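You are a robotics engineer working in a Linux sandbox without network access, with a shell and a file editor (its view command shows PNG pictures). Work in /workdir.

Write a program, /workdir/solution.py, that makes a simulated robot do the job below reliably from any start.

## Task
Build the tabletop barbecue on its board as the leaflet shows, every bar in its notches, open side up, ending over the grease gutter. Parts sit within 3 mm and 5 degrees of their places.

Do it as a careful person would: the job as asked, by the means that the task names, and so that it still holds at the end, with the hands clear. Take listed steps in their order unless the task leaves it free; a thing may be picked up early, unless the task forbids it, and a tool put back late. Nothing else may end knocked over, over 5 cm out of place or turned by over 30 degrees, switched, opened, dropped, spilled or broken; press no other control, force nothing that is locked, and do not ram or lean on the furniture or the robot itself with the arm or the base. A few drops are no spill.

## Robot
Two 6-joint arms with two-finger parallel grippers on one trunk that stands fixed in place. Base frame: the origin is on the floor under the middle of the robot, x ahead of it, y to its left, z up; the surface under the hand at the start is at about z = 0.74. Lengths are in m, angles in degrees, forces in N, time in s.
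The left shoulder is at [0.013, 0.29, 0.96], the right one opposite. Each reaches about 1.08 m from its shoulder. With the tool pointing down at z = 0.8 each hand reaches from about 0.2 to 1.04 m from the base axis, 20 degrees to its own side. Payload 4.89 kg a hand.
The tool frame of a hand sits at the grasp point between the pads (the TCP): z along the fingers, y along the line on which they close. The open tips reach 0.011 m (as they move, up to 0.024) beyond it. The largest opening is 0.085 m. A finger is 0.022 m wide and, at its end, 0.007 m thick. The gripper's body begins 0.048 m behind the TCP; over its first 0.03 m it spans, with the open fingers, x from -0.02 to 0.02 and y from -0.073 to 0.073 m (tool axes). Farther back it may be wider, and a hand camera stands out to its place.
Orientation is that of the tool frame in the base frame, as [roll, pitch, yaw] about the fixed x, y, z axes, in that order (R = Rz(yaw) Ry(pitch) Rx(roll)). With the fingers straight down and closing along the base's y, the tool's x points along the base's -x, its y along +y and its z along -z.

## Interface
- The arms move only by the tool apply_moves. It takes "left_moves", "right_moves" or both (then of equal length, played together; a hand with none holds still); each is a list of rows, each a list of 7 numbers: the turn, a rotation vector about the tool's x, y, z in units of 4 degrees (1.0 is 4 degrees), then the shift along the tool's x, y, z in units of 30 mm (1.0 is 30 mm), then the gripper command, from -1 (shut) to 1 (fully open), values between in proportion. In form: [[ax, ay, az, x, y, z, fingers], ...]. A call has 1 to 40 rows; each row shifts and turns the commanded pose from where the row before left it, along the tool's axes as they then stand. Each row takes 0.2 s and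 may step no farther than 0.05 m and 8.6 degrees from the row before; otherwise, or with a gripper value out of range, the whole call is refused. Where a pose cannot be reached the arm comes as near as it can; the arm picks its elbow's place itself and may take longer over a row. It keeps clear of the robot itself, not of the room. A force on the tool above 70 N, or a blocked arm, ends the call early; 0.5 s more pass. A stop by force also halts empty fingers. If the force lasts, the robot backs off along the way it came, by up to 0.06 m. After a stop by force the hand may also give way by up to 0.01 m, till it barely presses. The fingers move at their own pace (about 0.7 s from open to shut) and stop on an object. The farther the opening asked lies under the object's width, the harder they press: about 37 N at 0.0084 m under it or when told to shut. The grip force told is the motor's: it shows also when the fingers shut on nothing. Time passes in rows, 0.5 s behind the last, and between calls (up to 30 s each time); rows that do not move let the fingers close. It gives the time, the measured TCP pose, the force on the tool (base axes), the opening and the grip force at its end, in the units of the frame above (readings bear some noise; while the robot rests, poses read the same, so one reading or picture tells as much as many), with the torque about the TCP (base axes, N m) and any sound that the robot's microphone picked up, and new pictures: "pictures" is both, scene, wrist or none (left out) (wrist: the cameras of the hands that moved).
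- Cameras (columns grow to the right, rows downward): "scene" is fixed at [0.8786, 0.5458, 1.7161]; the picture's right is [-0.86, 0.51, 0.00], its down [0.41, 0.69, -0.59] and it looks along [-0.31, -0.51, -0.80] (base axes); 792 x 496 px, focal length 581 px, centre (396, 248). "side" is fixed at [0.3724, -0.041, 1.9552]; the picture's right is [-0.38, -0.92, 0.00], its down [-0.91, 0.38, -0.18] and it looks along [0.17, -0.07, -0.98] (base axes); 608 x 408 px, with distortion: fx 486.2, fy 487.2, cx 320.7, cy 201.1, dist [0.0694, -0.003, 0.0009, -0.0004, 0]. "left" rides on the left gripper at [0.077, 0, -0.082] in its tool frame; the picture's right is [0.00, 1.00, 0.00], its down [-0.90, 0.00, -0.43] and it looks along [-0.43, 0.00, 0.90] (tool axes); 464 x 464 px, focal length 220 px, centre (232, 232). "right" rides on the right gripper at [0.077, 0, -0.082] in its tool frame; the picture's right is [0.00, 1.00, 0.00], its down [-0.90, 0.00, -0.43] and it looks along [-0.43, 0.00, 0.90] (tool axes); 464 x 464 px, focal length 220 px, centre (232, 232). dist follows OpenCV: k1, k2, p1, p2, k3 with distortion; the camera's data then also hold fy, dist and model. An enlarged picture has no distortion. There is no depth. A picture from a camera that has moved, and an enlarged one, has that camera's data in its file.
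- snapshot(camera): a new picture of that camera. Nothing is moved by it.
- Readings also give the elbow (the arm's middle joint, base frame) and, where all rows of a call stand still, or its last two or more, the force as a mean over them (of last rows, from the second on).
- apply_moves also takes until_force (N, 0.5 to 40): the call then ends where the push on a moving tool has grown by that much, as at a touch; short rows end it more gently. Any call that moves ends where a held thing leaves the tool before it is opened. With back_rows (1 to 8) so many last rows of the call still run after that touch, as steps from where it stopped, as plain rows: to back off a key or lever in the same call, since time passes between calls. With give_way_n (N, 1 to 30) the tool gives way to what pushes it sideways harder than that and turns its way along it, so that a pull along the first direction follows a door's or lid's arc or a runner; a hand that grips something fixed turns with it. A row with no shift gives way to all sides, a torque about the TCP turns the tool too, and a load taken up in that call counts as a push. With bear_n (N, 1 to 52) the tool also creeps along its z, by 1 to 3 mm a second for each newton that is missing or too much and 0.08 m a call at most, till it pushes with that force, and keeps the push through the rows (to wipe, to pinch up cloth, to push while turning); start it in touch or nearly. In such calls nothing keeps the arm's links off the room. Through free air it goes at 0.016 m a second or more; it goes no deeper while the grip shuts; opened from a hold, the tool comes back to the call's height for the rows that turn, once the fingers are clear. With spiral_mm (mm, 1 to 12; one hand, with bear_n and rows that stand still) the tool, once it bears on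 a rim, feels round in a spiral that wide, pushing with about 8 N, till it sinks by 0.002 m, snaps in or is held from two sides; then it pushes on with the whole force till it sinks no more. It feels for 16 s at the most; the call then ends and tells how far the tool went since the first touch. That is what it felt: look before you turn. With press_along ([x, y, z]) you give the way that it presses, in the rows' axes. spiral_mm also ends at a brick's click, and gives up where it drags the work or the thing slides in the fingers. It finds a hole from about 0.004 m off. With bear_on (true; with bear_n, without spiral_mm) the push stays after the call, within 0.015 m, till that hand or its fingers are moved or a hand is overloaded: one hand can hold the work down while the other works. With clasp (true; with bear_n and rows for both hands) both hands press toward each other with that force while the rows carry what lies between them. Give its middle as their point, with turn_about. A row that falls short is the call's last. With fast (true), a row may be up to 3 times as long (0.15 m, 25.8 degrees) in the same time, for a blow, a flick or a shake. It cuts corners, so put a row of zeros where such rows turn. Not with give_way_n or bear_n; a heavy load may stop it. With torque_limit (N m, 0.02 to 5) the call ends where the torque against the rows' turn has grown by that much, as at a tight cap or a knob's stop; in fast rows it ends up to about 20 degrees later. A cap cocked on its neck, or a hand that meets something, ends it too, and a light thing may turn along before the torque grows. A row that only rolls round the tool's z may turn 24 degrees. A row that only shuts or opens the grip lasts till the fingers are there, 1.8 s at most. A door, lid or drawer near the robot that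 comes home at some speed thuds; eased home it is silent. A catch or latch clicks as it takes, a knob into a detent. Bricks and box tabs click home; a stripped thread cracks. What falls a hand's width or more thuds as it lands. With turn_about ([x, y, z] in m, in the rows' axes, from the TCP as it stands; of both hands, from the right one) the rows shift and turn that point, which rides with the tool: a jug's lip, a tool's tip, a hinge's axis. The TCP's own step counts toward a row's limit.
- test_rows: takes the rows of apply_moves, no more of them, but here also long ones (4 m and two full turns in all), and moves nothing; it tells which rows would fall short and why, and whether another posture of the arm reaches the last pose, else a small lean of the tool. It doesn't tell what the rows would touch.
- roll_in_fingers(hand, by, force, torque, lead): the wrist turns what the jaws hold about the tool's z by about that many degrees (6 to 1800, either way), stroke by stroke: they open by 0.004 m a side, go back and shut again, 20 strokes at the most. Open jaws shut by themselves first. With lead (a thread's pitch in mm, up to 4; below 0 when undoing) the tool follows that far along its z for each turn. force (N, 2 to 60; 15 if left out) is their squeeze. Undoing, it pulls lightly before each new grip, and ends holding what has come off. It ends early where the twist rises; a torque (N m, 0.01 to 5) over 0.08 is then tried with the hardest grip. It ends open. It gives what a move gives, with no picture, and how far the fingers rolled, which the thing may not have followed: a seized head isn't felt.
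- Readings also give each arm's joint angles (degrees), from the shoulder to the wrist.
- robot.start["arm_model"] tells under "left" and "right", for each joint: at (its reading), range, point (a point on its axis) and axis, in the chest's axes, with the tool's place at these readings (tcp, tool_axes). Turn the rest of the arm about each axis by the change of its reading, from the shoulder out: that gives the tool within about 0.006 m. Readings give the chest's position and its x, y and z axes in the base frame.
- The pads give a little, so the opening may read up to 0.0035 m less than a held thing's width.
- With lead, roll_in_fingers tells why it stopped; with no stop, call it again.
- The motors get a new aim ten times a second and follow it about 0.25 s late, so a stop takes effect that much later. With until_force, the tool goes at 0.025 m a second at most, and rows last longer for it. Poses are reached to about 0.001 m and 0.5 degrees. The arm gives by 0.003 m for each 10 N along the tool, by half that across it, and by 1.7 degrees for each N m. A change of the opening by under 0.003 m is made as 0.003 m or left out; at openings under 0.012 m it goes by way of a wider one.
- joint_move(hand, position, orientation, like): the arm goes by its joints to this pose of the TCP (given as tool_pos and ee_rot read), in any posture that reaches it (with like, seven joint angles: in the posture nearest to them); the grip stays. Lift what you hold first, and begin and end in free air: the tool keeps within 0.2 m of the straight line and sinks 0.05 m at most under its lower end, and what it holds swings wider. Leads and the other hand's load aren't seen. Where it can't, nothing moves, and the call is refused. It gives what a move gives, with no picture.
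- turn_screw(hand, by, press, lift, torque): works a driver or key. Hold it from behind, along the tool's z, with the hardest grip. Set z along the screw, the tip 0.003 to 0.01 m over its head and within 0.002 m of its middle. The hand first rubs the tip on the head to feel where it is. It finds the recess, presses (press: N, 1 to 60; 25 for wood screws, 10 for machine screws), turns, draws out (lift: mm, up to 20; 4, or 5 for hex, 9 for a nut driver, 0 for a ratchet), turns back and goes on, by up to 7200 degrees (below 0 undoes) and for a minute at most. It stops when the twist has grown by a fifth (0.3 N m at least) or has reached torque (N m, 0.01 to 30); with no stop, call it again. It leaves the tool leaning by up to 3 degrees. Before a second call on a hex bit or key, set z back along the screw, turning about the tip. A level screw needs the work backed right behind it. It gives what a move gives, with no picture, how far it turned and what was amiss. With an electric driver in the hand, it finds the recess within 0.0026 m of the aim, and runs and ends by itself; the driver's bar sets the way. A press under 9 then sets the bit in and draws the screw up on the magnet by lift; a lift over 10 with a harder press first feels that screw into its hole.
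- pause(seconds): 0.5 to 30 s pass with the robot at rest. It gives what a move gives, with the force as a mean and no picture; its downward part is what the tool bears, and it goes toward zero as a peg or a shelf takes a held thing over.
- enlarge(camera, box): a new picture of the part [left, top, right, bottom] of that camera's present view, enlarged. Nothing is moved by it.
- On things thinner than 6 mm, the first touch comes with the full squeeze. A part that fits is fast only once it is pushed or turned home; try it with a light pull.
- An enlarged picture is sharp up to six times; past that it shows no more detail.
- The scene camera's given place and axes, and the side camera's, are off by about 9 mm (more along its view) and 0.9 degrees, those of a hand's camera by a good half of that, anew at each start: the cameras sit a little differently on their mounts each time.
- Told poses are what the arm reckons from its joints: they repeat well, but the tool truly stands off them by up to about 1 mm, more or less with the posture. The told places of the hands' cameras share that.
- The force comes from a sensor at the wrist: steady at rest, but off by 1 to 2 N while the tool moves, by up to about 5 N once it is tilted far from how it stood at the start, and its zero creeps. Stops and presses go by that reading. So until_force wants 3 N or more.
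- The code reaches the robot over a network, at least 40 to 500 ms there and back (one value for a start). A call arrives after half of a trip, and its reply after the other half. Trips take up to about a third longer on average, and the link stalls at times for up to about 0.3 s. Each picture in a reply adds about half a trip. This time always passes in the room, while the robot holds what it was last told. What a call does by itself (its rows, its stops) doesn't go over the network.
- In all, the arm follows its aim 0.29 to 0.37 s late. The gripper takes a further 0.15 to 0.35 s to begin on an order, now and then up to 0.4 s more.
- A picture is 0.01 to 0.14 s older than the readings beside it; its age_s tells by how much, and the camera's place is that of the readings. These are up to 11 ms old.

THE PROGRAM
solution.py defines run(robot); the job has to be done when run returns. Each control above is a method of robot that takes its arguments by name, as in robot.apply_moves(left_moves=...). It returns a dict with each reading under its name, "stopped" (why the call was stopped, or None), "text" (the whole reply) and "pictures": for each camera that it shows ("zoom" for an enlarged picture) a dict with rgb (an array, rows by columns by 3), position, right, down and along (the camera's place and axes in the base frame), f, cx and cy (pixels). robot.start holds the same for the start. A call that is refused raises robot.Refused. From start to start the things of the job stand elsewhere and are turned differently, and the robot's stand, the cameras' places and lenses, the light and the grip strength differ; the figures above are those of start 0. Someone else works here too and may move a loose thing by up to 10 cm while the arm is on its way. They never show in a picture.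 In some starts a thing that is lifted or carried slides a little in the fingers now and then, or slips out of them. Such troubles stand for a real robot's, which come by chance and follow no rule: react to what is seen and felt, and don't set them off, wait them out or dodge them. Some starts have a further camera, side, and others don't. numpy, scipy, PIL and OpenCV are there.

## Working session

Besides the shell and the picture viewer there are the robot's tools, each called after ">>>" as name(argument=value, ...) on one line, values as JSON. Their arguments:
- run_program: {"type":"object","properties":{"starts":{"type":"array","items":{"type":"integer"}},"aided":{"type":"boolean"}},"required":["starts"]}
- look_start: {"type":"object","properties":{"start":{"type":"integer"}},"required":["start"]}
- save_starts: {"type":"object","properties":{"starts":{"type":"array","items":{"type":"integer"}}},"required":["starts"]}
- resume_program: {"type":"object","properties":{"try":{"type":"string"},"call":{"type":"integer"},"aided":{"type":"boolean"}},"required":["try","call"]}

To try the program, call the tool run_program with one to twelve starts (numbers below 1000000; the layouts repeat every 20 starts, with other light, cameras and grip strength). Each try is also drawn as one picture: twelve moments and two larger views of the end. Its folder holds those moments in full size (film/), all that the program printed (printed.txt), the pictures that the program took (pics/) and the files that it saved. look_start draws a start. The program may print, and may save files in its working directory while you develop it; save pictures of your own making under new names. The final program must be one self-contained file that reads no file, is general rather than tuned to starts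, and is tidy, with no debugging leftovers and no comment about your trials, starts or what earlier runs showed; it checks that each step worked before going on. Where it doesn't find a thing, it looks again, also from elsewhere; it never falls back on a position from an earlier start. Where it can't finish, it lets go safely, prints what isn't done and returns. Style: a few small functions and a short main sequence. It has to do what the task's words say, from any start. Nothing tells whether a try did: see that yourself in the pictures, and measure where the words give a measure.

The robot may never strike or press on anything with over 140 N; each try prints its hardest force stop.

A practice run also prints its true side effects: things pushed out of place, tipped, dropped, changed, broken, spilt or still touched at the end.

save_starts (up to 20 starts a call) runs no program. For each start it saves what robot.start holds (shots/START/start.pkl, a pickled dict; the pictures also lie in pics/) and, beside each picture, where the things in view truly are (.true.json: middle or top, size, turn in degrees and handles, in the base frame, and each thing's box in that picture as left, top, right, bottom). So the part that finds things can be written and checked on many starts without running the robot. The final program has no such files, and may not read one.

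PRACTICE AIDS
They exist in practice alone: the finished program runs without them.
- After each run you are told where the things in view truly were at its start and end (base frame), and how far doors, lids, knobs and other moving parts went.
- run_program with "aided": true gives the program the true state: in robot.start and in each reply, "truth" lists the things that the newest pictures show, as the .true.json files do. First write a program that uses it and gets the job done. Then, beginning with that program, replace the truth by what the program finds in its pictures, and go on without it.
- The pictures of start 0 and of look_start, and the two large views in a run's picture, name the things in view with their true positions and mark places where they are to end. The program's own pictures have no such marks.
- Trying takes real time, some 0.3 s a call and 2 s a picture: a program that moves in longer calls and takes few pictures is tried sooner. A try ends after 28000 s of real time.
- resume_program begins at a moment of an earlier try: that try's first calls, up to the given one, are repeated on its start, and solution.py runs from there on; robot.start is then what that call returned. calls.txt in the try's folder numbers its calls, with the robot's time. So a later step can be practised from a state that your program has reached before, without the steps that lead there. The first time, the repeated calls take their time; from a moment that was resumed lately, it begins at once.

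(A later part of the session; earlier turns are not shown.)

```bash
cd /workdir && cat src/d_hand.py src/e_scene.py src/f_plan.py
```

```text
# ---------------------------------------------------------------- moving

STRETCH, FOLD, ROLL = 0.812, 0.27, 170
BACK, RISE = shift(z=-0.045), shift(z=0.045)


class Mishap(Exception):
    """A step did not go as planned."""


class Hand:
    """One arm with its gripper and camera."""

    def __init__(self, robot, side):
        self.robot, self.side, self.sign = robot, side, 1 if side == "left" else -1
        self.base = np.add(robot.start["chest position"], robot.start["arm_model"][side]["point"][0])
        self.rest = shift(0.42, 0.58 * self.sign, 1.04) @ DOWN
        self.mount, self.table_redness, self.opening = MOUNT, 0.0, WIDE
        self.partner = self.load = self.held = self.grip = None
        self.read(robot.start)

    def read(self, reply):
        self.pose = shift(*reply[f"{self.side}_tool_pos"]) @ turn("xyz", reply[f"{self.side}_ee_rot"])
        self.width, self.reply = reply[f"{self.side}_grip_width"], reply
        if self.load:
            self.load.pose = self.pose @ self.held

    def boxes(self):
        """The boxes that the gripper and its load take up."""
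        if not self.load:
            return hand_boxes(self.width)
        corners = apply(self.held, self.load.kind.corners) / MM
        return np.vstack([hand_boxes(self.width), np.c_[corners.min(0), corners.max(0)].ravel()])

    def wrist(self, pose):
        """The tool's pose with the last joint at zero, and the places of the three wrist joints."""
        along = unit(pose[:3, 2])
        centre = pose[:3, 3] - 0.242 * along
        x, y, _ = centre - self.base
        bearing = np.arctan2(y, x) + self.sign * np.arcsin(0.134 / max(np.hypot(x, y), 0.134))
        sideways = np.array([-np.sin(bearing), np.cos(bearing), 0])
        back = unit(np.cross(sideways, along))
        neutral = shift(*pose[:3, 3])
        neutral[:3, :3] = np.array([back, np.cross(along, back), along]).T
        return neutral, np.cumsum([centre, 0.1 * back, 0.134 * self.sign * sideways], 0)

    def bones(self, pose):
        """Points along the tool, the wrist and the forearm."""
        joints = self.wrist(pose)[1]
        forearm = np.linspace(joints[2], self.base + 0.4 * UP, 6)[1:3]
        return np.vstack([apply(pose, [(0, 0, 0), (0.03, 0, -0.11)]), joints, forearm])

    def posture(self, pose):
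        """How far the arm is stretched (m) and its last joint is turned (degrees) at a pose."""
        neutral, joints = self.wrist(pose)
        return norm(joints[2] - self.base), heading(neutral[:3, :3].T @ pose[:3, :3])

    def outward(self, pose):
        """From the shoulder to the wrist, as seen from above."""
        return (pose[:3, 3] - 0.242 * pose[:3, 2] - self.base)[:2]

    def strain(self, pose, most_lean=52):
        """How awkward a pose is for the arm; infinite where it is out of reach."""
        stretch, roll = self.posture(pose)
        if not 0.2 < stretch < STRETCH or norm(self.outward(pose)) < FOLD or abs(roll) > ROLL or lean(pose @ DOWN) > most_lean:
            return np.inf
        return (stretch / STRETCH) ** 4 + (roll / ROLL) ** 2 / 2

    def within_reach(self, pose):
        while self.posture(pose)[0] > STRETCH:
            pose = shift(*unit(self.outward(pose)) * -3 * MM) @ pose
        return shift(*unit(self.outward(pose)) * max(0, FOLD - norm(self.outward(pose)))) @ pose

    def path(self, start, goal, stride):
        """Poses along a straight line; the last joint turns within its range."""
        first, last = self.posture(start)[1], self.posture(goal)[1]
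        count = int(max(apart(start, goal)[0] / stride, abs(last - first) / 8)) + 1
        while True:
            poses = [self.wrist(start + (goal - start) * s)[0] @ turn("z", first + (last - first) * s)
                     for s in np.linspace(0, 1, count + 1)]
            if all(apart(a, b)[1] < 8.4 for a, b in zip(poses, poses[1:])):
                return poses[1:]
            count += 1

    def send(self, steps, **options):
        """Play steps and tell whether they ran to their end. Any stop but a wanted touch is a mishap."""
        rows = [[*Rotation.from_matrix(step[:3, :3]).as_rotvec(degrees=True) / 4, *step[:3, 3] / 0.03,
                 2 * self.opening / WIDE - 1] for step in steps]
        for first in range(0, len(rows), 40):
            moves = {f"{self.side}_moves": np.array(rows[first:first + 40]).tolist()}
            self.read(self.robot.apply_moves(**moves, **options))
            stop = self.reply["stopped"] or ""
            if self.load and self.width < MM:
                name, self.load = self.load.kind.name, None
                raise Mishap(f"the {name} slipped out of the fingers")
            if "as was asked" in stop:
                return False
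            if stop:
                raise Mishap(stop)
        return True

    def move(self, *goals, stride=0.04, **options):
        poses = [self.pose]
        for goal in goals:
            poses += self.path(poses[-1], goal, stride)
        return self.send([inv(a) @ b for a, b in zip(poses, poses[1:])] + [SAME], **options)

    def feel(self, *goals, stride=4 * MM, force=5, **options):
        """Go through the goals, stopping at a touch; tells whether the way was free."""
        return self.move(*goals, stride=stride, until_force=force, **options)

    def lift(self, goal, **options):
        """Raise the load, stopping if it pulls harder than it weighs."""
        return self.feel(goal, stride=5 * MM, force=11 if self.load.kind is FIREBOX else 5, **options)

    def set_fingers(self, opening):
        if opening != self.opening:
            self.opening = opening
            self.send([SAME])

    def let_go(self, **options):
        """Open the fingers as far as they were before the grip, and draw them back."""
        self.load = None
        self.set_fingers(self.grip.opening)
        self.grip = None
        self.move(self.pose @ BACK, stride=0.01, **options)

    def view(self):
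        """The picture that came with the last move, or else a new one."""
        if self.side not in (self.reply["pictures"] or {}):
            self.send([SAME], pictures="wrist")
        return View(self.reply["pictures"][self.side], self)

    def close_up(self, thing):
        """An enlarged view of a thing."""
        seen = apply(inv(self.pose @ self.mount) @ thing.pose, thing.kind.corners)
        lens = self.robot.start["pictures"][self.side]
        pixels, size = seen[:, :2] / seen[:, 2:] * lens["f"] + (lens["cx"], lens["cy"]), len(lens["rgb"])
        half = int(min(size / 2, np.ptp(pixels, axis=0).max() / 2 + 35))
        u, v = np.clip((pixels.min(0) + pixels.max(0)) / 2, half, size - half).astype(int).tolist()
        reply = self.robot.enlarge(camera=self.side, box=[u - half, v - half, u + half, v + half])
        return View(reply["pictures"]["zoom"], self)


# ---------------------------------------------------------------- what is on the table

KINDS = [LEAFLET, FIREBOX, GRATE, HOLDER, LEG, STAND, RAIL, GUTTER, RACK, BAR]
CREDIBLE = 0.42
LEDGES = TABLE + np.array([0, 12, 24, 86, 130, 145]) * MM


class Thing:
    """A thing on the table. Once it is built in, step tells as what."""

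    def __init__(self, kind, pose):
        self.kind, self.pose, self.step = kind, pose, None

    def __iter__(self):
        return iter((self.kind, self.pose))

    @property
    def centre(self):
        return (self.pose @ self.kind.middle)[:3, 3]


def overlap(a, b):
    """Whether two things would share some space, or are two guesses at the same thing."""
    points, slack = apply(inv(b.pose) @ a.pose, a.kind.spots[:200]), MM + 8 * MM * abs(b.pose[2, :3])
    points = points[((points > b.kind.corners.min(0) - slack) & (points < b.kind.corners.max(0) + slack)).all(1)]
    return len(points) > 70 if a.kind is b.kind else len(points) > 16 and b.kind.contains(points).sum() > 16


def covers(a, b):
    """Whether a lies over b, so that b cannot be lifted."""
    return a.centre[2] > b.centre[2] + 4 * MM and a.kind.hides(
        apply(inv(a.pose), b.centre + 9 * UP), apply(inv(a.pose) @ b.pose, b.kind.spots[:200]), 0).sum() > 6


def level_frame(kind, pose):
    """A level frame in the middle of a thing, with x along its length."""
    along = pose[:3, 2] if kind is LEG else pose[:3, 0]
    return shift(*(pose @ kind.middle)[:3, 3]) @ turn("z", np.degrees(np.arctan2(along[1], along[0])))


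def trials_for(kind, pose, along, across):
    """Trials for a thing that lies as supposed, that leans on something, and that has rolled over."""
    if kind is LEG and abs(pose[2, 2]) > 0.9:
        return [(pose, leeway(across, across), 0), (pose, leeway(across + 8, across + 8, 14, 25, 25), 0.07)]
    roll = {LEG: 0, BAR: 0, RAIL: 45, GUTTER: 30}.get(kind, 15)
    return [(pose, leeway(along, across, yaw=4), 0),
            (pose, leeway(along + 8, across + 4, 14, roll, 30 if kind is LEG else 12, 6), 0.07),
            *((pose @ kind.middle @ turn("x", angle) @ inv(kind.middle), leeway(along, across, 5, 0, 1, 4), 0.04)
              for angle in ROLLS.get(kind, ()))]


class Scene:
    """The things found so far, and the finds that a closer look did not bear out."""

    def __init__(self):
        self.things, self.doubts, self.table = [], [], np.array([(0, -2), (2, -2), (2, 2), (0, 2)])

    def every(self, kind):
        return [thing for thing in self.things if thing.kind is kind]

    def besides(self, thing):
        return [other for other in self.things if other is not thing]

    def loose(self, kind, place):
        """The parts of a kind that are not built in; those that lie free and near the place come first."""
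        return sorted((thing for thing in self.every(kind) if not thing.step),
                      key=lambda thing: (any(covers(other, thing) for other in self.things), norm(thing.centre - place)))

    def base(self, step):
        return self.every(step.base)[0]

    def seats(self, step):
        """The poses in which a step's part sits in its place."""
        return [self.base(step).pose @ step.seat @ twin for twin in (BOARD if step.kind is FIREBOX else step.kind).twins]

    def open_steps(self):
        return [step for step in STEPS if not any(thing.step is step for thing in self.things)]

    def guesses(self, chart, kind, fallen):
        """Poses at which the chart suggests a thing: upright on the table or, if fallen, any way up on anything."""
        count, guesses = 2 * (kind.count - len(self.every(kind))) + 1 + 5 * fallen, []
        faces = np.vstack([apply(pose, known.triangles) for known, pose in self.things])
        for height in LEDGES if fallen else LEDGES[:{BAR: 2, LEG: 0, RAIL: 0}.get(kind, 1)]:
            free = chart.mask([self.table]) & ~chart.mask(faces[faces[..., 2].max(1) > height + 8 * MM])
            for rest in FALLEN.get(kind, [SAME]) if fallen else [SAME]:
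                guesses += chart.guesses(kind, shift(z=height) @ rest, free, count + 40 * fallen)
        guesses = (pose for _, pose in sorted(guesses, key=lambda guess: -guess[0]) if not fallen or self.bears(kind, pose, 12 * MM))
        guesses = list(itertools.islice(guesses, 3 * count))
        return guesses + [guess @ HALF_TURN for guess in guesses if kind is FIREBOX]

    def bears(self, kind, pose, slack):
        """Whether the table or the known things hold a thing up on both sides of its middle."""
        points = apply(pose, kind.cloud)
        borne = (points[:, 2] < TABLE + slack) | (cKDTree(self.cloud()).query(points, distance_upper_bound=slack)[0] < 1)
        along = apply(inv(level_frame(kind, pose)), points[borne])[:, 0]
        return along.min(initial=1) < 0.015 and along.max(initial=-1) > -0.015

    def examine(self, chart, kind, guesses, across, leaning):
        """The merits and things of those guesses that the views bear out."""
        for guess in guesses:
            views = chart.best_views(kind, guess)
            merit, pose = match(kind, trials_for(kind, guess, 12, across)[:1 + leaning], views, self.things,
                                pivot=level_frame(kind, guess))
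            if likeness(kind, pose, views, self.things) > kind.sure:
                yield merit * 0.85 ** sum(np.less(apart(pose, doubt), (0.012, 20)).all() for doubt in self.doubts), Thing(kind, pose)

    def weigh(self, chart, finds):
        """Mark down finds that are barely in sight, that nothing bears, or whose edges belong to known things."""
        unexplained = functools.cache(lambda view: view.without(self.things))
        for merit, thing in finds:
            views, (kind, pose) = chart.best_views(*thing), thing
            in_sight = sum(view.shows(apply(pose, kind.spots[:60]), self.things).mean() for view in views)
            news = likeness(kind, pose, map(unexplained, views), self.things) / (likeness(kind, pose, views, self.things) + 1e-6)
            merit *= min(1, in_sight / 1.5) ** 2 * (0.35 + news) * (0.7 + 0.3 * self.bears(kind, pose, 7 * MM))
            if merit > CREDIBLE:
                yield merit, thing

    def admit(self, finds, others):
        """Take up the best of the finds that collide with none of the others."""
        for _, thing in sorted(finds, key=lambda find: -find[0]):
            alike = self.every(thing.kind)
            if len(alike) < thing.kind.count and not any(overlap(thing, other) for other in others + alike):
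                self.things.append(thing)

    def discover(self, chart, kind, fallen=False):
        """Add the missing things of a kind that the chart's views show, first those in their sockets."""
        holder, sockets = SOCKETS.get(kind, (None, []))
        if len(self.every(kind)) < kind.count:
            guesses = [thing.pose @ socket for thing in self.every(holder) for socket in sockets]
            finds = self.examine(chart, kind, guesses, 4, fallen)
            self.admit(self.weigh(chart, finds) if fallen else finds, [])
        if len(self.every(kind)) < kind.count:
            finds = self.examine(chart, kind, self.guesses(chart, kind, fallen), 7, fallen or kind is BAR)
            self.admit(self.weigh(chart, finds) if fallen else finds, self.things)

    def refit(self, thing, views, trials, rigour=1.0, **options):
        """Correct a thing's pose; tells whether the views, and the newest by itself, show it there."""
        kind, others = thing.kind, self.besides(thing)
        pose = match(kind, trials, views, others, **{"pivot": level_frame(*thing), **options})[1]
        if min(likeness(kind, pose, views, others), 1.3 * likeness(kind, pose, views[-1:], others, unseen=1)) < kind.sure * rigour:
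            return False
        thing.pose = pose
        return True

    def refine(self, thing, views, slack):
        """Like refit, for a thing whose pose is already known to slack mm."""
        return self.refit(thing, views, [(thing.pose, leeway(slack, slack, yaw=slack / 2), 0)], crowd=0)

    def verify(self, thing, step, views, tolerance):
        """Note whether a part sits in the place of a step; tells whether the views show it near there at all."""
        kind = thing.kind
        thing.pose = seat = min(self.seats(step), key=lambda seat: apart(seat, thing.pose)[1])
        seen = self.refit(thing, views, [(*trial[:2], 1.4 * trial[2]) for trial in trials_for(kind, seat, 6, 4)])
        fits = seen and np.less(apart(seat @ kind.middle, thing.pose @ kind.middle), (tolerance, 3.5)).all()
        thing.step = step if fits else None
        return seen

    def follow_board(self, chart):
        """If the chart shows the board elsewhere, note that for all that is built on it too."""
        board, built = self.every(BOARD)[0], [thing for thing in self.things if thing.step]

        def merit(motion):
            pose = motion @ board.pose
            return likeness(BOARD, pose, chart.best_views(BOARD, pose), [(kind, motion @ at) for kind, at in built])

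        motions = [fit(BOARD, guess, chart.best_views(BOARD, guess), leeway(8, 8, yaw=3)) @ twin @ inv(board.pose)
                   for _, guess in chart.guesses(BOARD, shift(z=TABLE), chart.mask([self.table]), 3) for twin in BOARD.twins]
        motion = max((motion for motion in motions if motion[0, 0] >= 0), key=merit)
        if merit(motion) > max(BOARD.sure, merit(SAME)) + 0.12:
            for thing in [board, *built]:
                thing.pose = motion @ thing.pose

    def cloud(self, skip=None):
        return np.vstack([np.zeros((1, 3))] + [apply(pose, kind.cloud) for kind, pose in self.besides(skip)])

    def clearance(self, hand, tool, boxes, cloud):
        """The least gap between the room and an arm's wrist with the boxes that its tool carries."""
        low, high = boxes[:, ::2] * MM, boxes[:, 1::2] * MM
        joints, wall = hand.wrist(tool)[1], self.table[:, 0].max()
        centres = np.vstack([apply(tool, (low + high) / 2), joints])
        spans = np.vstack([(high - low) / 2 @ abs(tool[:3, :3]).T, np.full((3, 3), 0.075)])
        return min(gap(boxes, apply(inv(tool), cloud)), cdist(joints, cloud).min() - 0.075,
                   (centres - spans)[:, 2].min() - TABLE, wall - (centres + spans)[:, 0].max())


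# ---------------------------------------------------------------- choosing grips

Carry = collections.namedtuple("Carry", "hand grip goal")


class Planner:
    """Chooses the hands and grips that bring a thing into one of the seats."""

    def __init__(self, scene, hands, thing, seats):
        self.scene, self.hands, self.thing, self.seats, self.cloud = scene, hands, thing, seats, scene.cloud(thing)

    def reachable(self, poses, lift, holds=None):
        """The costs and carries with which a hand reaches the thing at one of the poses, and above it."""
        holds = holds or [(hand, grip) for hand in self.hands for grip in GRIPS[self.thing.kind]]
        options = [(max(map(hand.strain, (tool, tool @ BACK, shift(z=lift) @ tool))) + grip.cost / 2, Carry(hand, grip, pose))
                   for hand, grip in holds for pose in poses if (tool := pose @ grip.pose)[2, 2] < -0.5]
        return sorted((option for option in options if option[0] < np.inf), key=lambda option: option[0])

    def tightness(self, carry):
        hand, grip, pose = carry
        space = self.scene.clearance(hand, pose @ grip.pose, hand_boxes(grip.opening), self.cloud)
        tip, half = tip_reach(grip.width) / MM, grip.opening / MM / 2
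        between = gap(np.array([(-11, 11, -half, half, tip - 38, tip)]), apply(inv(pose @ grip.pose), self.cloud))
        return 1.5 * max(0.0, 1 - space / (4 * MM)) if min(space, between) > -2.5 * MM else np.inf

    def direct(self):
        options = [(cost + more, take, put) for cost, take in self.reachable([self.thing.pose], 0.045)
                   for more, put in self.reachable(self.seats, 0.1, [take[:2]])]
        least, best = np.inf, None
        for cost, take, put in sorted(options, key=lambda option: option[0]):
            for carry in (take, put):
                cost += self.tightness(carry) if cost < least else 0
            if cost < least:
                least, best = cost, [put]
        return best

    def meeting(self, give, take):
        """The cost and the pose in the air at which one hand can pass the thing to the other."""
        space = gap(hand_boxes(take.grip.opening), apply(inv(take.grip.pose) @ give.grip.pose, hand_cloud(give.grip.opening)))
        axes = np.array([carry.grip.pose[:3, 2] for carry in (give, take)])
        if space < 4 * MM or not -0.75 < axes[0] @ axes[1] < 0.75:
            return np.inf, None
        pose = shift(0.52, 0, TABLE + 0.31)
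        pose[:3, :3] = Rotation.align_vectors([(0.3, -0.75 * carry.hand.sign, -0.6) for carry in (give, take)], axes)[0].as_matrix()
        tools = [(carry.hand, pose @ carry.grip.pose) for carry in (give, take)]
        if cdist(*(hand.bones(tool)[1:] for hand, tool in tools)).min() < 0.15:
            return np.inf, None
        return sum(hand.strain(tool, 80) for hand, tool in tools) + 8 * MM / space, pose

    def by_hand_over(self):
        def best(poses, lift, hand):
            options = [(cost + self.tightness(carry), carry) for cost, carry in self.reachable(poses, lift) if carry.hand is hand]
            return sorted((option for option in options if option[0] < np.inf), key=lambda option: option[0])[:16]

        least, plan = np.inf, None
        for hand in self.hands:
            for (cost, give), (more, take) in itertools.product(best([self.thing.pose], 0.045, hand), best(self.seats, 0.1, hand.partner)):
                extra, pose = self.meeting(give, take)
                if cost + more + extra < least:
                    least, plan = cost + more + extra, [give._replace(goal=pose), take]
        return plan

    def plan(self):
        return self.direct() or self.by_hand_over()
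```

```bash
cd /workdir && cat src/z_dev.py src/z_drop.py.off; cat ls.py lg.sh; ls runs | tail -20
```

```text
# ================= development wrapper (not part of the final program)
import pickle, time, traceback
_LOG, _REPLIES, _FITS = [], [], []
_say = print
def print(*a): _LOG.append(f"[{len(_REPLIES)-1}] " + " ".join(str(x) for x in a))
class _Rec:
    def __init__(s, r): s._r = r; s.start = r.start; s.Refused = r.Refused; s._keep('start', {}, r.start)
    def _keep(s, name, k, o):
        d = {a: b for a, b in o.items() if a not in ('pictures',)}
        d['pictures'] = {c: {a: b for a, b in p.items() if a != 'rgb'} for c, p in (o.get('pictures') or {}).items()}
        d['_call'] = (name, k); _REPLIES.append(d)
        if o.get('stopped'): print('STOP', o['stopped'][:70], [o.get(h + '_contact_force') for h in ('left', 'right') if h + '_moves' in k])
    def __getattr__(s, name):
        def f(**k):
            o = getattr(s._r, name)(**k); s._keep(name, k, o); return o
        return f
_vinit = View.__init__
def _vi(self, *a, **k): _vinit(self, *a, **k); self.call = len(_REPLIES) - 1
View.__init__ = _vi
_refit = Scene.refit
def _rf(self, thing, views, *room, **o):
    g = thing.pose; ok = _refit(self, thing, views, *room, **o); others = self.besides(thing)
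    _FITS.append(dict(kind=thing.kind.name, guess=g, pose=thing.pose, ok=ok, o=o, calls=[v.call for v in views], mounts=[v.hand.mount for v in views], red=[v.hand.table_redness for v in views], others=[(k.name, p) for k, p in others]))
    P = o.get('pivot', g @ thing.kind.middle); d = inv(P) @ thing.pose @ inv(g) @ P
    print('  fit', thing.kind.name, 'HELD' if 'pivot' in o else '', ok, [round(float(likeness(thing.kind, thing.pose, [v], others)), 2) for v in views], (d[:3, 3] * 1000).round(1), Rotation.from_matrix(d[:3, :3]).as_rotvec(degrees=True).round(1))
    return ok
Scene.refit = _rf
_disc = Scene.discover
def _dc(self, chart, kind, *a):
    n = len(self.things)
    if a and a[0]: _FITS.append(dict(kind=kind.name, o={'disc': 1}, centre=chart.centre, cells=chart.cells, table=self.table, doubts=list(self.doubts), calls=[v.call for v in chart.views], mounts=[v.hand.mount for v in chart.views], red=[v.hand.table_redness for v in chart.views], others=[(k.name, p) for k, p in self.things]))
    _disc(self, chart, kind, *a)
    for t in self.things[n:]: print('  found', kind.name, (t.pose @ kind.middle)[:3, 3].round(3), round(heading(t.pose)), round(lean(t.pose)), round(float(likeness(*t, chart.best_views(*t), self.besides(t))), 2))
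    if len(self.every(kind)) < kind.count: print('LACK', kind.name, kind.count - len(self.every(kind)))
Scene.discover = _dc
_ver = Scene.verify
def _vf(self, thing, step, *a):
    ok = _ver(self, thing, step, *a); seat = min(self.seats(step), key=lambda s: apart(s, thing.pose)[1])
    print('verify', thing.kind.name, bool(thing.step), (apply(inv(self.base(step).pose), [thing.centre, (seat @ thing.kind.middle)[:3, 3]]).T @ (1000, -1000)).round(1), round(apart(seat, thing.pose)[1], 1)); return ok
Scene.verify = _vf
_pl = Planner.plan
def _plan(self):
    p = _pl(self)
    if not p or len(p) > 1 or p[0].grip.cost > 2.5: print('NOTE plan', self.thing.kind.name, p and [(c.hand.side, round(c.grip.cost, 1), round(c.grip.width * 1000)) for c in p])
    return p
Planner.plan = _plan
_run = run
def run(robot):
    t = time.process_time()
    try: _run(_Rec(robot))
    except Exception: print(traceback.format_exc()); print("CRASH", traceback.format_exc().split("\n")[-2])
    open('log.txt', 'w').write("\n".join(_LOG) + "\n"); pickle.dump((_REPLIES, _FITS), open('rec.pkl', 'wb'))
    _say(_LOG[-1][:50], len(_REPLIES), 'cpu', round(time.process_time() - t))
# ---- practice only: lose parts on purpose, and get beliefs wrong on purpose
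_P = {LEG: 0.25, FIREBOX: 0.3, GRATE: 0.3, GUTTER: 0.6, RAIL: 0.6, BAR: 0.4}
_S = dict(step=None, budget=None, fails=0, rng=None)
_bi = Builder.build_in
class _Quit(Exception): pass
def _build(self, step):
    if _S['rng'] is None: _S['rng'] = np.random.default_rng(int(self.hands[0].robot.start['pictures']['scene']['rgb'].sum()))
    r = _S['rng']
    if _S['step'] is not step:
        _S.update(step=step, fails=0, budget=None)
        if r.random() < _P[step.kind]:
            _S['budget'] = r.uniform(0.02, 0.06) if r.random() < 0.5 or step.kind is FIREBOX else r.uniform(0.06, 0.55)
    else:
        _S['fails'] += 1
        if _S['fails'] > 4: raise _Quit()
    _bi(self, step)
Builder.build_in = _build
_send = Hand.send
def _sd(self, steps, **o):
    if self.load and _S['budget'] is not None:
        for i, s in enumerate(steps):
            _S['budget'] -= norm(s[:3, 3])
            if _S['budget'] < 0:
                _S['budget'] = None; thing = self.load
                if i > 0: _send(self, steps[:i])
                self.load = None; self.opening = self.width + 0.006; _send(self, steps[i:i + 2] + [SAME]); thing.pose = self.pose @ self.held
                print('NOTE DROP', thing.kind.name, thing.centre.round(3)); raise Mishap('dropped on purpose')
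    return _send(self, steps, **o)
Hand.send = _sd
# one-line-per-event summary of runs: python3 ls.py 009
import sys,glob,re
for d in sorted(glob.glob(f'/workdir/runs/{sys.argv[1]}_*'),key=lambda d:int(re.findall(r'start(\d+)',d)[0])):
    try: L=[re.sub(r' +',' ',l.rstrip()) for l in open(d+'/log.txt')]
    except OSError: print(d,'no log'); continue
    vec=lambda l,i:[abs(float(x)) for x in re.findall(r'\[([^\]]*)\]',l)[i].replace(',',' ').split()]
    V=[(round(sum(x*x for x in vec(l,1))**.5,1),l.split(' True')[0].split(' False')[0][-6:]) for l in L if '] verify' in l]
    print('==',d.split('/')[-1],L[-1][:70],'| touches',sum('STOP' in l for l in L),'worst',max(V,default=0),'slides',[(l.split(' HELD')[0][-4:],max(vec(l,2))) for l in L if 'HELD' in l and (max(vec(l,2))>3 or max(vec(l,3))>2.5)])
    for l in L:
        if re.search('Trouble|Traceback|False|LACK (?!bar rack)|NOTE',l) or ('STOP' in l and 'changed by' not in l): print('  ',l[:130])
#!/bin/bash
# lg.sh RUN A B: part of a run's log
sed 's/  */ /g' /workdir/runs/$1/log.txt | awk -F'[][]' -v a=$2 -v b=$3 '$2>=a && $2<=b' | cut -c1-115
009_start7
009_start8
009_start9
010_start10
010_start4
011_start1
011_start11
011_start12
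011_start13
011_start14
011_start15
011_start18
011_start19
011_start6
011_start7
011_start9
012_start0
012_start2
012_start3
012_start5
```

>>> run_program(starts=[0,2,3,5], aided=true)

```text
start 0: the program ran to its end; ended at 845 s after 247 calls; force stops 0; side effects: none; picture: runs/013_start0/film.png
truly, at the start (base frame, m): grill board middle [0.499, -0.048, 0.752], turned -82.0 degrees; grill leg middle [0.748, 0.29, 0.781], turned -73.0 degrees; grill leg middle [0.762, 0.244, 0.781], turned -73.0 degrees; grill leg middle [0.776, 0.198, 0.781], turned -73.0 degrees; grill leg middle [0.79, 0.152, 0.781], turned -73.0 degrees; black firebox middle [0.529, 0.32, 0.769], turned -70.0 degrees; coal grate middle [0.761, -0.03, 0.759], turned -95.0 degrees; notched rail middle [0.621, -0.547, 0.769], turned -25.0 degrees; notched rail middle [0.602, -0.587, 0.769], turned -25.0 degrees; grill bar middle [0.625, -0.271, 0.76], turned -92.0 degrees; grill bar middle [0.624, -0.307, 0.76], turned -92.0 degrees; grill bar middle [0.623, -0.343, 0.76], turned -92.0 degrees; grill bar middle [0.622, -0.379, 0.76], turned -92.0 degrees; grill bar middle [0.621, -0.415, 0.76], turned -92.0 degrees; grill bar middle [0.62, -0.451, 0.76], turned -92.0 degrees; copper grease gutter middle [0.827, -0.418, 0.75], turned 126.0 degrees
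truly, at the end (base frame, m): grill board middle [0.499, -0.048, 0.752], turned -82.0 degrees; grill leg middle [0.422, 0.068, 0.785], turned -82.0 degrees; grill leg middle [0.541, 0.085, 0.785], turned -82.0 degrees; grill leg middle [0.457, -0.181, 0.785], turned -82.0 degrees; black firebox middle [0.484, -0.051, 0.835], turned -82.0 degrees; coal grate middle [0.499, -0.048, 0.829], turned -82.0 degrees; notched rail middle [0.611, -0.56, 0.768], turned -26.0 degrees; notched rail middle [0.603, -0.587, 0.769], turned -25.0 degrees; grill bar middle [0.625, -0.271, 0.76], turned -92.0 degrees; grill bar middle [0.624, -0.307, 0.76], turned -92.0 degrees; grill bar middle [0.623, -0.343, 0.76], turned -92.0 degrees; grill bar middle [0.622, -0.379, 0.76], turned -92.0 degrees; grill bar middle [0.621, -0.415, 0.76], turned -92.0 degrees; grill bar middle [0.62, -0.451, 0.76], turned -92.0 degrees; copper grease gutter middle [0.403, -0.063, 0.842], turned 98.0 degrees; rail holder middle [0.612, -0.567, 0.753], turned -25.0 degrees
[247] CRASH <run_path>._Quit 248 cpu 153

start 2: the program ran to its end; ended at 1206 s after 383 calls; force stops 0; side effects: none; picture: runs/013_start2/film.png
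truly, at the start (base frame, m): grill board middle [0.558, 0.009, 0.752], turned -89.0 degrees; grill leg middle [0.795, 0.344, 0.781], turned -106.0 degrees; grill leg middle [0.781, 0.298, 0.781], turned -106.0 degrees; grill leg middle [0.768, 0.252, 0.781], turned -106.0 degrees; grill leg middle [0.754, 0.206, 0.781], turned -106.0 degrees; black firebox middle [0.529, 0.347, 0.769], turned -97.0 degrees; coal grate middle [0.765, 0.0, 0.759], turned -90.0 degrees; notched rail middle [0.691, -0.463, 0.769], turned -1.0 degrees; notched rail middle [0.69, -0.507, 0.769], turned -1.0 degrees; grill bar middle [0.604, -0.203, 0.76], turned -99.0 degrees; grill bar middle [0.598, -0.238, 0.76], turned -99.0 degrees; grill bar middle [0.593, -0.274, 0.76], turned -99.0 degrees; grill bar middle [0.588, -0.309, 0.76], turned -99.0 degrees; grill bar middle [0.582, -0.345, 0.76], turned -99.0 degrees; grill bar middle [0.627, -0.593, 0.748], turned -63.0 degrees; copper grease gutter middle [0.841, -0.268, 0.75], turned 21.0 degrees
truly, at the end (base frame, m): grill board middle [0.558, 0.009, 0.752], turned -89.0 degrees; grill leg middle [0.496, 0.134, 0.785], turned -150.0 degrees; grill leg middle [0.616, 0.136, 0.785], turned -150.0 degrees; grill leg middle [0.501, -0.118, 0.785], turned 60.0 degrees; grill leg middle [0.621, -0.115, 0.785], turned -149.0 degrees; black firebox middle [0.544, 0.009, 0.835], turned -89.0 degrees; coal grate middle [0.558, 0.009, 0.829], turned -88.0 degrees; notched rail middle [0.506, 0.009, 0.857], turned 91.0 degrees; notched rail middle [0.611, 0.011, 0.861], turned 91.0 degrees; grill bar middle [0.548, 0.1, 0.877], turned -89.0 degrees; grill bar middle [0.548, 0.065, 0.877], turned -89.0 degrees; grill bar middle [0.55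, 0.028, 0.877], turned -89.0 degrees; grill bar middle [0.551, -0.009, 0.877], turned -89.0 degrees; grill bar middle [0.571, -0.358, 0.761], turned -116.0 degrees; grill bar middle [0.627, -0.593, 0.748], turned -63.0 degrees; copper grease gutter middle [0.463, 0.006, 0.842], turned 91.0 degrees
[383] CRASH <run_path>._Quit 384 cpu 257

start 3: the program ran to its end; ended at 1137 s after 370 calls; force stops 0; side effects: none; picture: runs/013_start3/film.png
truly, at the start (base frame, m): grill board middle [0.641, -0.11, 0.752], turned -99.0 degrees; grill leg middle [0.832, 0.281, 0.781], turned -72.0 degrees; grill leg middle [0.846, 0.236, 0.781], turned -72.0 degrees; grill leg middle [0.861, 0.19, 0.781], turned -72.0 degrees; grill leg middle [0.876, 0.144, 0.781], turned -72.0 degrees; black firebox middle [0.613, 0.238, 0.769], turned -175.0 degrees; coal grate middle [0.865, -0.1, 0.759], turned -90.0 degrees; notched rail middle [0.701, -0.592, 0.769], turned 30.0 degrees; notched rail middle [0.723, -0.63, 0.769], turned 30.0 degrees; grill bar middle [0.727, -0.311, 0.76], turned -89.0 degrees; grill bar middle [0.728, -0.347, 0.76], turned -89.0 degrees; grill bar middle [0.728, -0.383, 0.76], turned -89.0 degrees; grill bar middle [0.728, -0.419, 0.76], turned -89.0 degrees; grill bar middle [0.729, -0.455, 0.76], turned -89.0 degrees; grill bar middle [0.729, -0.491, 0.76], turned -89.0 degrees; copper grease gutter middle [0.885, -0.431, 0.75], turned -73.0 degrees
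truly, at the end (base frame, m): grill board middle [0.641, -0.11, 0.752], turned -99.0 degrees; grill leg middle [0.602, 0.024, 0.785], turned -98.0 degrees; grill leg middle [0.72, 0.005, 0.785], turned -69.0 degrees; grill leg middle [0.562, -0.225, 0.785], turned -68.0 degrees; grill leg middle [0.681, -0.244, 0.785], turned -99.0 degrees; black firebox middle [0.656, -0.113, 0.835], turned 81.0 degrees; coal grate middle [0.641, -0.11, 0.829], turned -99.0 degrees; notched rail middle [0.692, -0.12, 0.857], turned 81.0 degrees; notched rail middle [0.59, -0.103, 0.861], turned 81.0 degrees; grill bar middle [0.635, -0.202, 0.877], turned -99.0 degrees; grill bar middle [0.64, -0.166, 0.877], turned -99.0 degrees; grill bar middle [0.646, -0.13, 0.877], turned -100.0 degrees; grill bar middle [0.652, -0.095, 0.877], turned -100.0 degrees; grill bar middle [0.657, -0.06, 0.877], turned -99.0 degrees; grill bar middle [0.664, -0.023, 0.877], turned -99.0 degrees; copper grease gutter middle [0.736, -0.125, 0.842], turned 81.0 degrees
[370] The barbecue is built. 371 cpu 119

start 5: the program ran to its end; ended at 1581 s after 453 calls; force stops 0; side effects: none; picture: runs/013_start5/film.png
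truly, at the start (base frame, m): grill board middle [0.503, 0.088, 0.752], turned -87.0 degrees; grill leg middle [0.787, 0.394, 0.781], turned -79.0 degrees; grill leg middle [0.796, 0.347, 0.781], turned -79.0 degrees; grill leg middle [0.806, 0.3, 0.781], turned -79.0 degrees; grill leg middle [0.815, 0.253, 0.781], turned -79.0 degrees; black firebox middle [0.598, 0.472, 0.769], turned -93.0 degrees; coal grate middle [0.746, 0.051, 0.759], turned -87.0 degrees; notched rail middle [0.548, -0.395, 0.769], turned 7.0 degrees; notched rail middle [0.553, -0.438, 0.769], turned 7.0 degrees; grill bar middle [0.611, -0.116, 0.76], turned -93.0 degrees; grill bar middle [0.609, -0.152, 0.76], turned -93.0 degrees; grill bar middle [0.607, -0.188, 0.76], turned -93.0 degrees; grill bar middle [0.605, -0.224, 0.76], turned -93.0 degrees; grill bar middle [0.603, -0.26, 0.76], turned -93.0 degrees; grill bar middle [0.601, -0.296, 0.76], turned -93.0 degrees; copper grease gutter middle [0.786, -0.197, 0.75], turned -98.0 degrees
truly, at the end (base frame, m): grill board middle [0.503, 0.088, 0.752], turned -87.0 degrees; grill leg middle [0.437, 0.211, 0.785], turned -73.0 degrees; grill leg middle [0.556, 0.217, 0.785], turned -117.0 degrees; grill leg middle [0.449, -0.04, 0.785], turned -2.0 degrees; grill leg middle [0.569, -0.035, 0.785], turned -147.0 degrees; black firebox middle [0.517, 0.089, 0.835], turned 93.0 degrees; coal grate middle [0.502, 0.088, 0.829], turned -87.0 degrees; notched rail middle [0.554, 0.09, 0.857], turned 93.0 degrees; notched rail middle [0.45, 0.085, 0.861], turned -87.0 degrees; grill bar middle [0.516, -0.002, 0.877], turned -87.0 degrees; grill bar middle [0.513, 0.034, 0.877], turned -87.0 degrees; grill bar middle [0.511,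 0.07, 0.877], turned -87.0 degrees; grill bar middle [0.509, 0.106, 0.877], turned -87.0 degrees; grill bar middle [0.507, 0.142, 0.877], turned -87.0 degrees; grill bar middle [0.505, 0.178, 0.877], turned -87.0 degrees; copper grease gutter middle [0.598, 0.092, 0.842], turned -87.0 degrees
[453] The barbecue is built. 454 cpu 317
```

```bash
cd /workdir; python3 ls.py 013
```

```text
== 013_start0 [247] CRASH <run_path>._Quit | touches 7 worst (0.4, 'irebox') slides []
   [134] fit grease gutter False [0.71, 0.0] [ 0. -0. 0.] [0. 0. 0.]
   [134] Trouble: the grease gutter is not where it was
   [149] NOTE DROP grease gutter [ 0.536 -0.206 0.915]
   [149] Trouble: dropped on purpose
   [190] NOTE DROP notched rail [ 0.61 -0.517 0.927]
   [190] Trouble: dropped on purpose
   [199] fit rail stand False [0.26, 0.26, 0.35] [0. 0. 0.] [0. 0. 0.]
   [199] LACK rail stand 1
   [199] NOTE plan notched rail [('right', 2.3, 34), ('left', 0.0, 4)]
   [203] Trouble: the fingers did not close on the notched rail
   [211] LACK rail stand 1
   [215] Trouble: the fingers did not close on the notched rail
   [223] NOTE plan notched rail None
   [223] NOTE plan notched rail [('right', 2.3, 34), ('left', 0.0, 4)]
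   [227] Trouble: the fingers did not close on the notched rail
   [235] NOTE plan notched rail [('right', 1.3, 34), ('left', 0.8, 4)]
   [239] Trouble: the fingers did not close on the notched rail
   [247] fit rail stand False [0.31, 0.29, 0.41] [ 0. -0. 0.] [ 0. 0. -0.]
   [247] LACK rail stand 1
   [247] Traceback (most recent call last):
== 013_start2 [383] CRASH <run_path>._Quit | touches 3 worst (1.4, 'll bar') slides []
   [49] NOTE DROP leg [0.665 0.108 0.869]
   [49] Trouble: dropped on purpose
   [58] NOTE plan leg [('left', 0.7, 16), ('right', 0.0, 16)]
   [126] NOTE DROP firebox [0.544 0.345 0.875]
   [126] Trouble: dropped on purpose
   [217] NOTE DROP notched rail [ 0.69 -0.506 0.796]
   [217] Trouble: dropped on purpose
   [298] NOTE DROP grill bar [ 0.587 -0.31 0.875]
   [298] Trouble: dropped on purpose
   [331] NOTE DROP grill bar [ 0.582 -0.344 0.946]
   [331] Trouble: dropped on purpose
   [340] NOTE plan grill bar [('right', 2.3, 16), ('left', 0.0, 20)]
   [343] NOTE plan grill bar None
   [343] Trouble: it is not clear how the grill bar lies
   [350] NOTE plan grill bar [('right', 2.3, 16), ('left', 0.0, 20)]
   [354] NOTE plan grill bar None
   [354] Trouble: it is not clear how the grill bar lies
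   [361] NOTE plan grill bar [('right', 2.3, 16), ('left', 0.0, 20)]
   [365] NOTE plan grill bar None
   [365] Trouble: it is not clear how the grill bar lies
   [372] NOTE plan grill bar [('right', 2.3, 16), ('left', 0.0, 20)]
   [376] NOTE plan grill bar None
   [376] Trouble: it is not clear how the grill bar lies
   [383] Traceback (most recent call last):
== 013_start3 [370] The barbecue is built. | touches 0 worst (1.9, 'll bar') slides []
   [159] NOTE DROP notched rail [ 0.702 -0.592 0.89 ]
   [159] Trouble: dropped on purpose
   [191] NOTE DROP notched rail [ 0.723 -0.63 0.814]
   [191] Trouble: dropped on purpose
   [240] NOTE DROP grill bar [ 0.728 -0.347 0.876]
   [240] Trouble: dropped on purpose
   [288] NOTE DROP grill bar [ 0.728 -0.419 0.805]
   [288] Trouble: dropped on purpose
   [320] NOTE DROP grill bar [ 0.729 -0.455 0.8 ]
   [320] Trouble: dropped on purpose
== 013_start5 [453] The barbecue is built. | touches 2 worst (1.4, 'll bar') slides []
   [49] NOTE DROP leg [0.499 0.006 0.869]
   [49] Trouble: dropped on purpose
   [58] NOTE plan leg [('left', 3.0, 16)]
   [98] NOTE DROP leg [0.787 0.394 0.825]
   [98] Trouble: dropped on purpose
   [131] NOTE DROP firebox [0.614 0.471 0.805]
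   [131] Trouble: dropped on purpose
   [143] fit firebox False [0.73, 0.02] [-0. 0. 0.] [ 0. 0. -0.]
   [143] Trouble: the firebox is not where it was
   [216] NOTE DROP notched rail [ 0.548 -0.395 0.805]
   [216] Trouble: dropped on purpose
   [249] NOTE DROP notched rail [ 0.517 -0.248 0.93 ]
   [249] Trouble: dropped on purpose
   [258] fit grill bar False [0.34, 0.4, 0.47] [0. 0. 0.] [0. 0. 0.]
   [258] LACK notched rail 1
   [258] LACK grill bar 1
   [277] fit bar rack False [0.07, 0.02, 0.12, 0.05] [-0. 0. 0.] [ 0. 0. -0.]
   [277] LACK grill bar 1
   [277] NOTE plan notched rail [('right', 2.3, 34), ('left', 0.0, 4)]
   [332] NOTE DROP grill bar [0.513 0.033 0.892]
   [332] Trouble: dropped on purpose
   [342] LACK grill bar 1
```

```bash
cd /workdir && cat tr.py pic.py; python3 tr.py 013_start0 131 136 gutter | cut -c1-200; python3 tr.py 013_start5 141 145 firebox | cut -c1-200
```

```text
# python3 tr.py RUN FROM TO [name]: readings and truth
from rep import *
from builtins import print
F=Fake(sys.argv[1]); last=None
for i in range(int(sys.argv[2]),min(len(F.R),int(sys.argv[3])+1)):
    r=F.R[i]; h='left' if 'left_moves' in r['_call'][1] else 'right'
    if h+'_tool_pos' not in r: continue
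    T=[(t['name'][-4:],*[round(c*1000) for c in t['centre']],round(t['yaw']),t['tilt']) for t in r.get('truth') or [] if len(sys.argv)>4 and any(n in t['name'] for n in sys.argv[4].split(','))] if r['pictures'] else []
    print(i,h[0],*(np.array(r[h+'_tool_pos'])*1000).round(1),'F',*r[h+'_contact_force'],'w',r[h+'_grip_width']*1000,str(T).replace(', ',' ').replace("'","") if T and T!=last else ''); last=T or last
# python3 pic.py COLS RUN:CALL ... -> v/a.png
from rep import *
ims=[]
for a in sys.argv[2:]:
    r,cs=a.split(':'); F=Fake(r)
    for c in cs.split(','):
        im=list(F.reply(int(c))['pictures'].values())[0]['rgb'][...,::-1].copy(); cv2.putText(im,f'{r}:{c}',(5,455),0,0.6,(0,255,255),2); ims.append(im)
mont(ims,'v/a.png',int(sys.argv[1]))
131 r 565.3 -84.2 954.6 F -0.3 0.4 -0.1 w 35.6 [(tter 827 -418 750 126 0)]
132 r 565.2 -84.2 954.6 F -0.2 0.3 0.2 w 13.5 
133 r 799.0 -476.1 869.3 F 0.2 0.0 0.3 w 13.5 
134 r 837.9 -410.5 815.4 F -0.1 -0.2 0.1 w 13.5 [(tter 816 -475 750 125 0)]
135 r 841.9 -401.3 980.1 F -0.1 0.2 0.3 w 13.5 
136 r 841.9 -401.3 980.1 F -0.1 0.0 0.2 w 85.3 
141 l 617.6 490.1 979.7 F -0.7 -0.9 0.2 w 24.0 
142 l 466.2 510.2 887.9 F -0.8 -0.4 0.7 w 24.0 [(ebox 600 472 769 -94 0)]
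143 l 534.7 476.4 833.1 F -0.3 -0.4 1.2 w 24.0 [(ebox 633 560 769 -101 0)]
144 l 630.9 457.0 979.8 F -1.4 -0.8 -0.1 w 24.0 
145 l 630.9 457.0 979.9 F -0.9 -0.9 -0.1 w 85.2 
```

```bash
cd /workdir && ./lg.sh 013_start0 186 216; python3 tr.py 013_start0 198 204 rail | cut -c1-260; python3 pic.py 3 013_start0:194,196,198,200,201,213
```

```text
[190] NOTE DROP notched rail [ 0.61 -0.517 0.927]
[190] Trouble: dropped on purpose
[199] fit rail stand False [0.26, 0.26, 0.35] [0. 0. 0.] [0. 0. 0.]
[199] fit notched rail True [0.49, 0.49, 0.6] [ 0.4 -0.2 0. ] [0. 0. 0.2]
[199] fit grill bar True [0.64, 0.62, 0.56] [-1.1 -0.4 0. ] [0. 0. 0.1]
[199] fit grill bar True [0.63, 0.68, 0.74] [1. 0.1 0. ] [ 0. 0. -0.1]
[199] LACK rail stand 1
[199] found notched rail [ 0.609 -0.561 0.766] -26 90 0.82
[199] found bar rack [ 0.6 -0.796 0.749] 90 0 0.25
[199] NOTE plan notched rail [('right', 2.3, 34), ('left', 0.0, 4)]
[202] fit notched rail True [0.74, 0.6] [ 0. -0. -1.4] [0. 0. 0.]
[203] STOP stopped in row 8 (right hand): the force on the tool changed by as muc [[-0.1, 0.1, 0.1]]
[203] Trouble: the fingers did not close on the notched rail
[211] fit notched rail True [0.53, 0.56, 0.47] [0. 0.3 0. ] [ 0. 0. -0.]
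[211] fit grill bar True [0.63, 0.63, 0.69] [-0. 0.2 0. ] [0. 0. 0.3]
[211] LACK rail stand 1
[211] found notched rail [ 0.642 -0.577 0.766] -26 90 0.58
[214] fit notched rail True [0.54, 0.66] [-0.1 -0. 0. ] [0. 0. 0.]
[215] STOP stopped in row 13 (right hand): the force on the tool changed by as mu [[0.1, 0.0, -0.1]]
[215] Trouble: the fingers did not close on the notched rail
198 r 626.3 -505.4 980.0 F -0.2 0.1 -0.3 w 85.3 
199 r 626.3 -505.4 980.1 F -0.5 0.0 -0.2 w 85.3 [(rail 609 -560 768 -26 90) (rail 602 -587 769 -25 0)]
200 r 626.3 -505.4 980.1 F -0.5 -0.1 -0.3 w 41.6 
201 r 541.6 -605.4 882.2 F 0.1 0.3 -0.3 w 41.6 
202 r 547.1 -530.2 827.2 F 0.0 0.7 -0.4 w 41.6 
203 r 547.2 -528.5 806.8 F -0.1 0.1 0.1 w 41.6 
204 r 546.9 -528.3 852.2 F -0.1 0.5 -0.9 w 41.6 Traceback (most recent call last):
  File "/workdir/pic.py", line 7, in <module>
    im=list(F.reply(int(c))['pictures'].values())[0]['rgb'][...,::-1].copy(); cv2.putText(im,f'{r}:{c}',(5,455),0,0.6,(0,255,255),2); ims.append(im)
       ~~~~~~~~~~~~~~~~~~~~~~~~~~~~~~~~~~~~~~~~~~^^^
IndexError: list index out of range
```

```bash
cd /workdir && ls runs/013_start0/pics | tail -32 | tr '\n' ' '; python3 pic.py 2 013_start0:196,199,201,202
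```

```text
255_right.json 255_right.png 258_right.json 258_right.png 259_right.json 259_right.png 264_right.json 264_right.png 266_right.json 266_right.png 268_right.json 268_right.png 271_right.json 271_right.png 272_right.json 272_right.png 277_right.json 277_right.png 279_right.json 279_right.png 281_right.json 281_right.png 284_right.json 284_right.png 285_right.json 285_right.png 290_right.json 290_right.png 292_right.json 292_right.png 294_right.json 294_right.png Traceback (most recent call last):
  File "/workdir/pic.py", line 7, in <module>
    im=list(F.reply(int(c))['pictures'].values())[0]['rgb'][...,::-1].copy(); cv2.putText(im,f'{r}:{c}',(5,455),0,0.6,(0,255,255),2); ims.append(im)
       ~~~~~~~~~~~~~~~~~~~~~~~~~~~~~~~~~~~~~~~~~~^^^
IndexError: list index out of range
```

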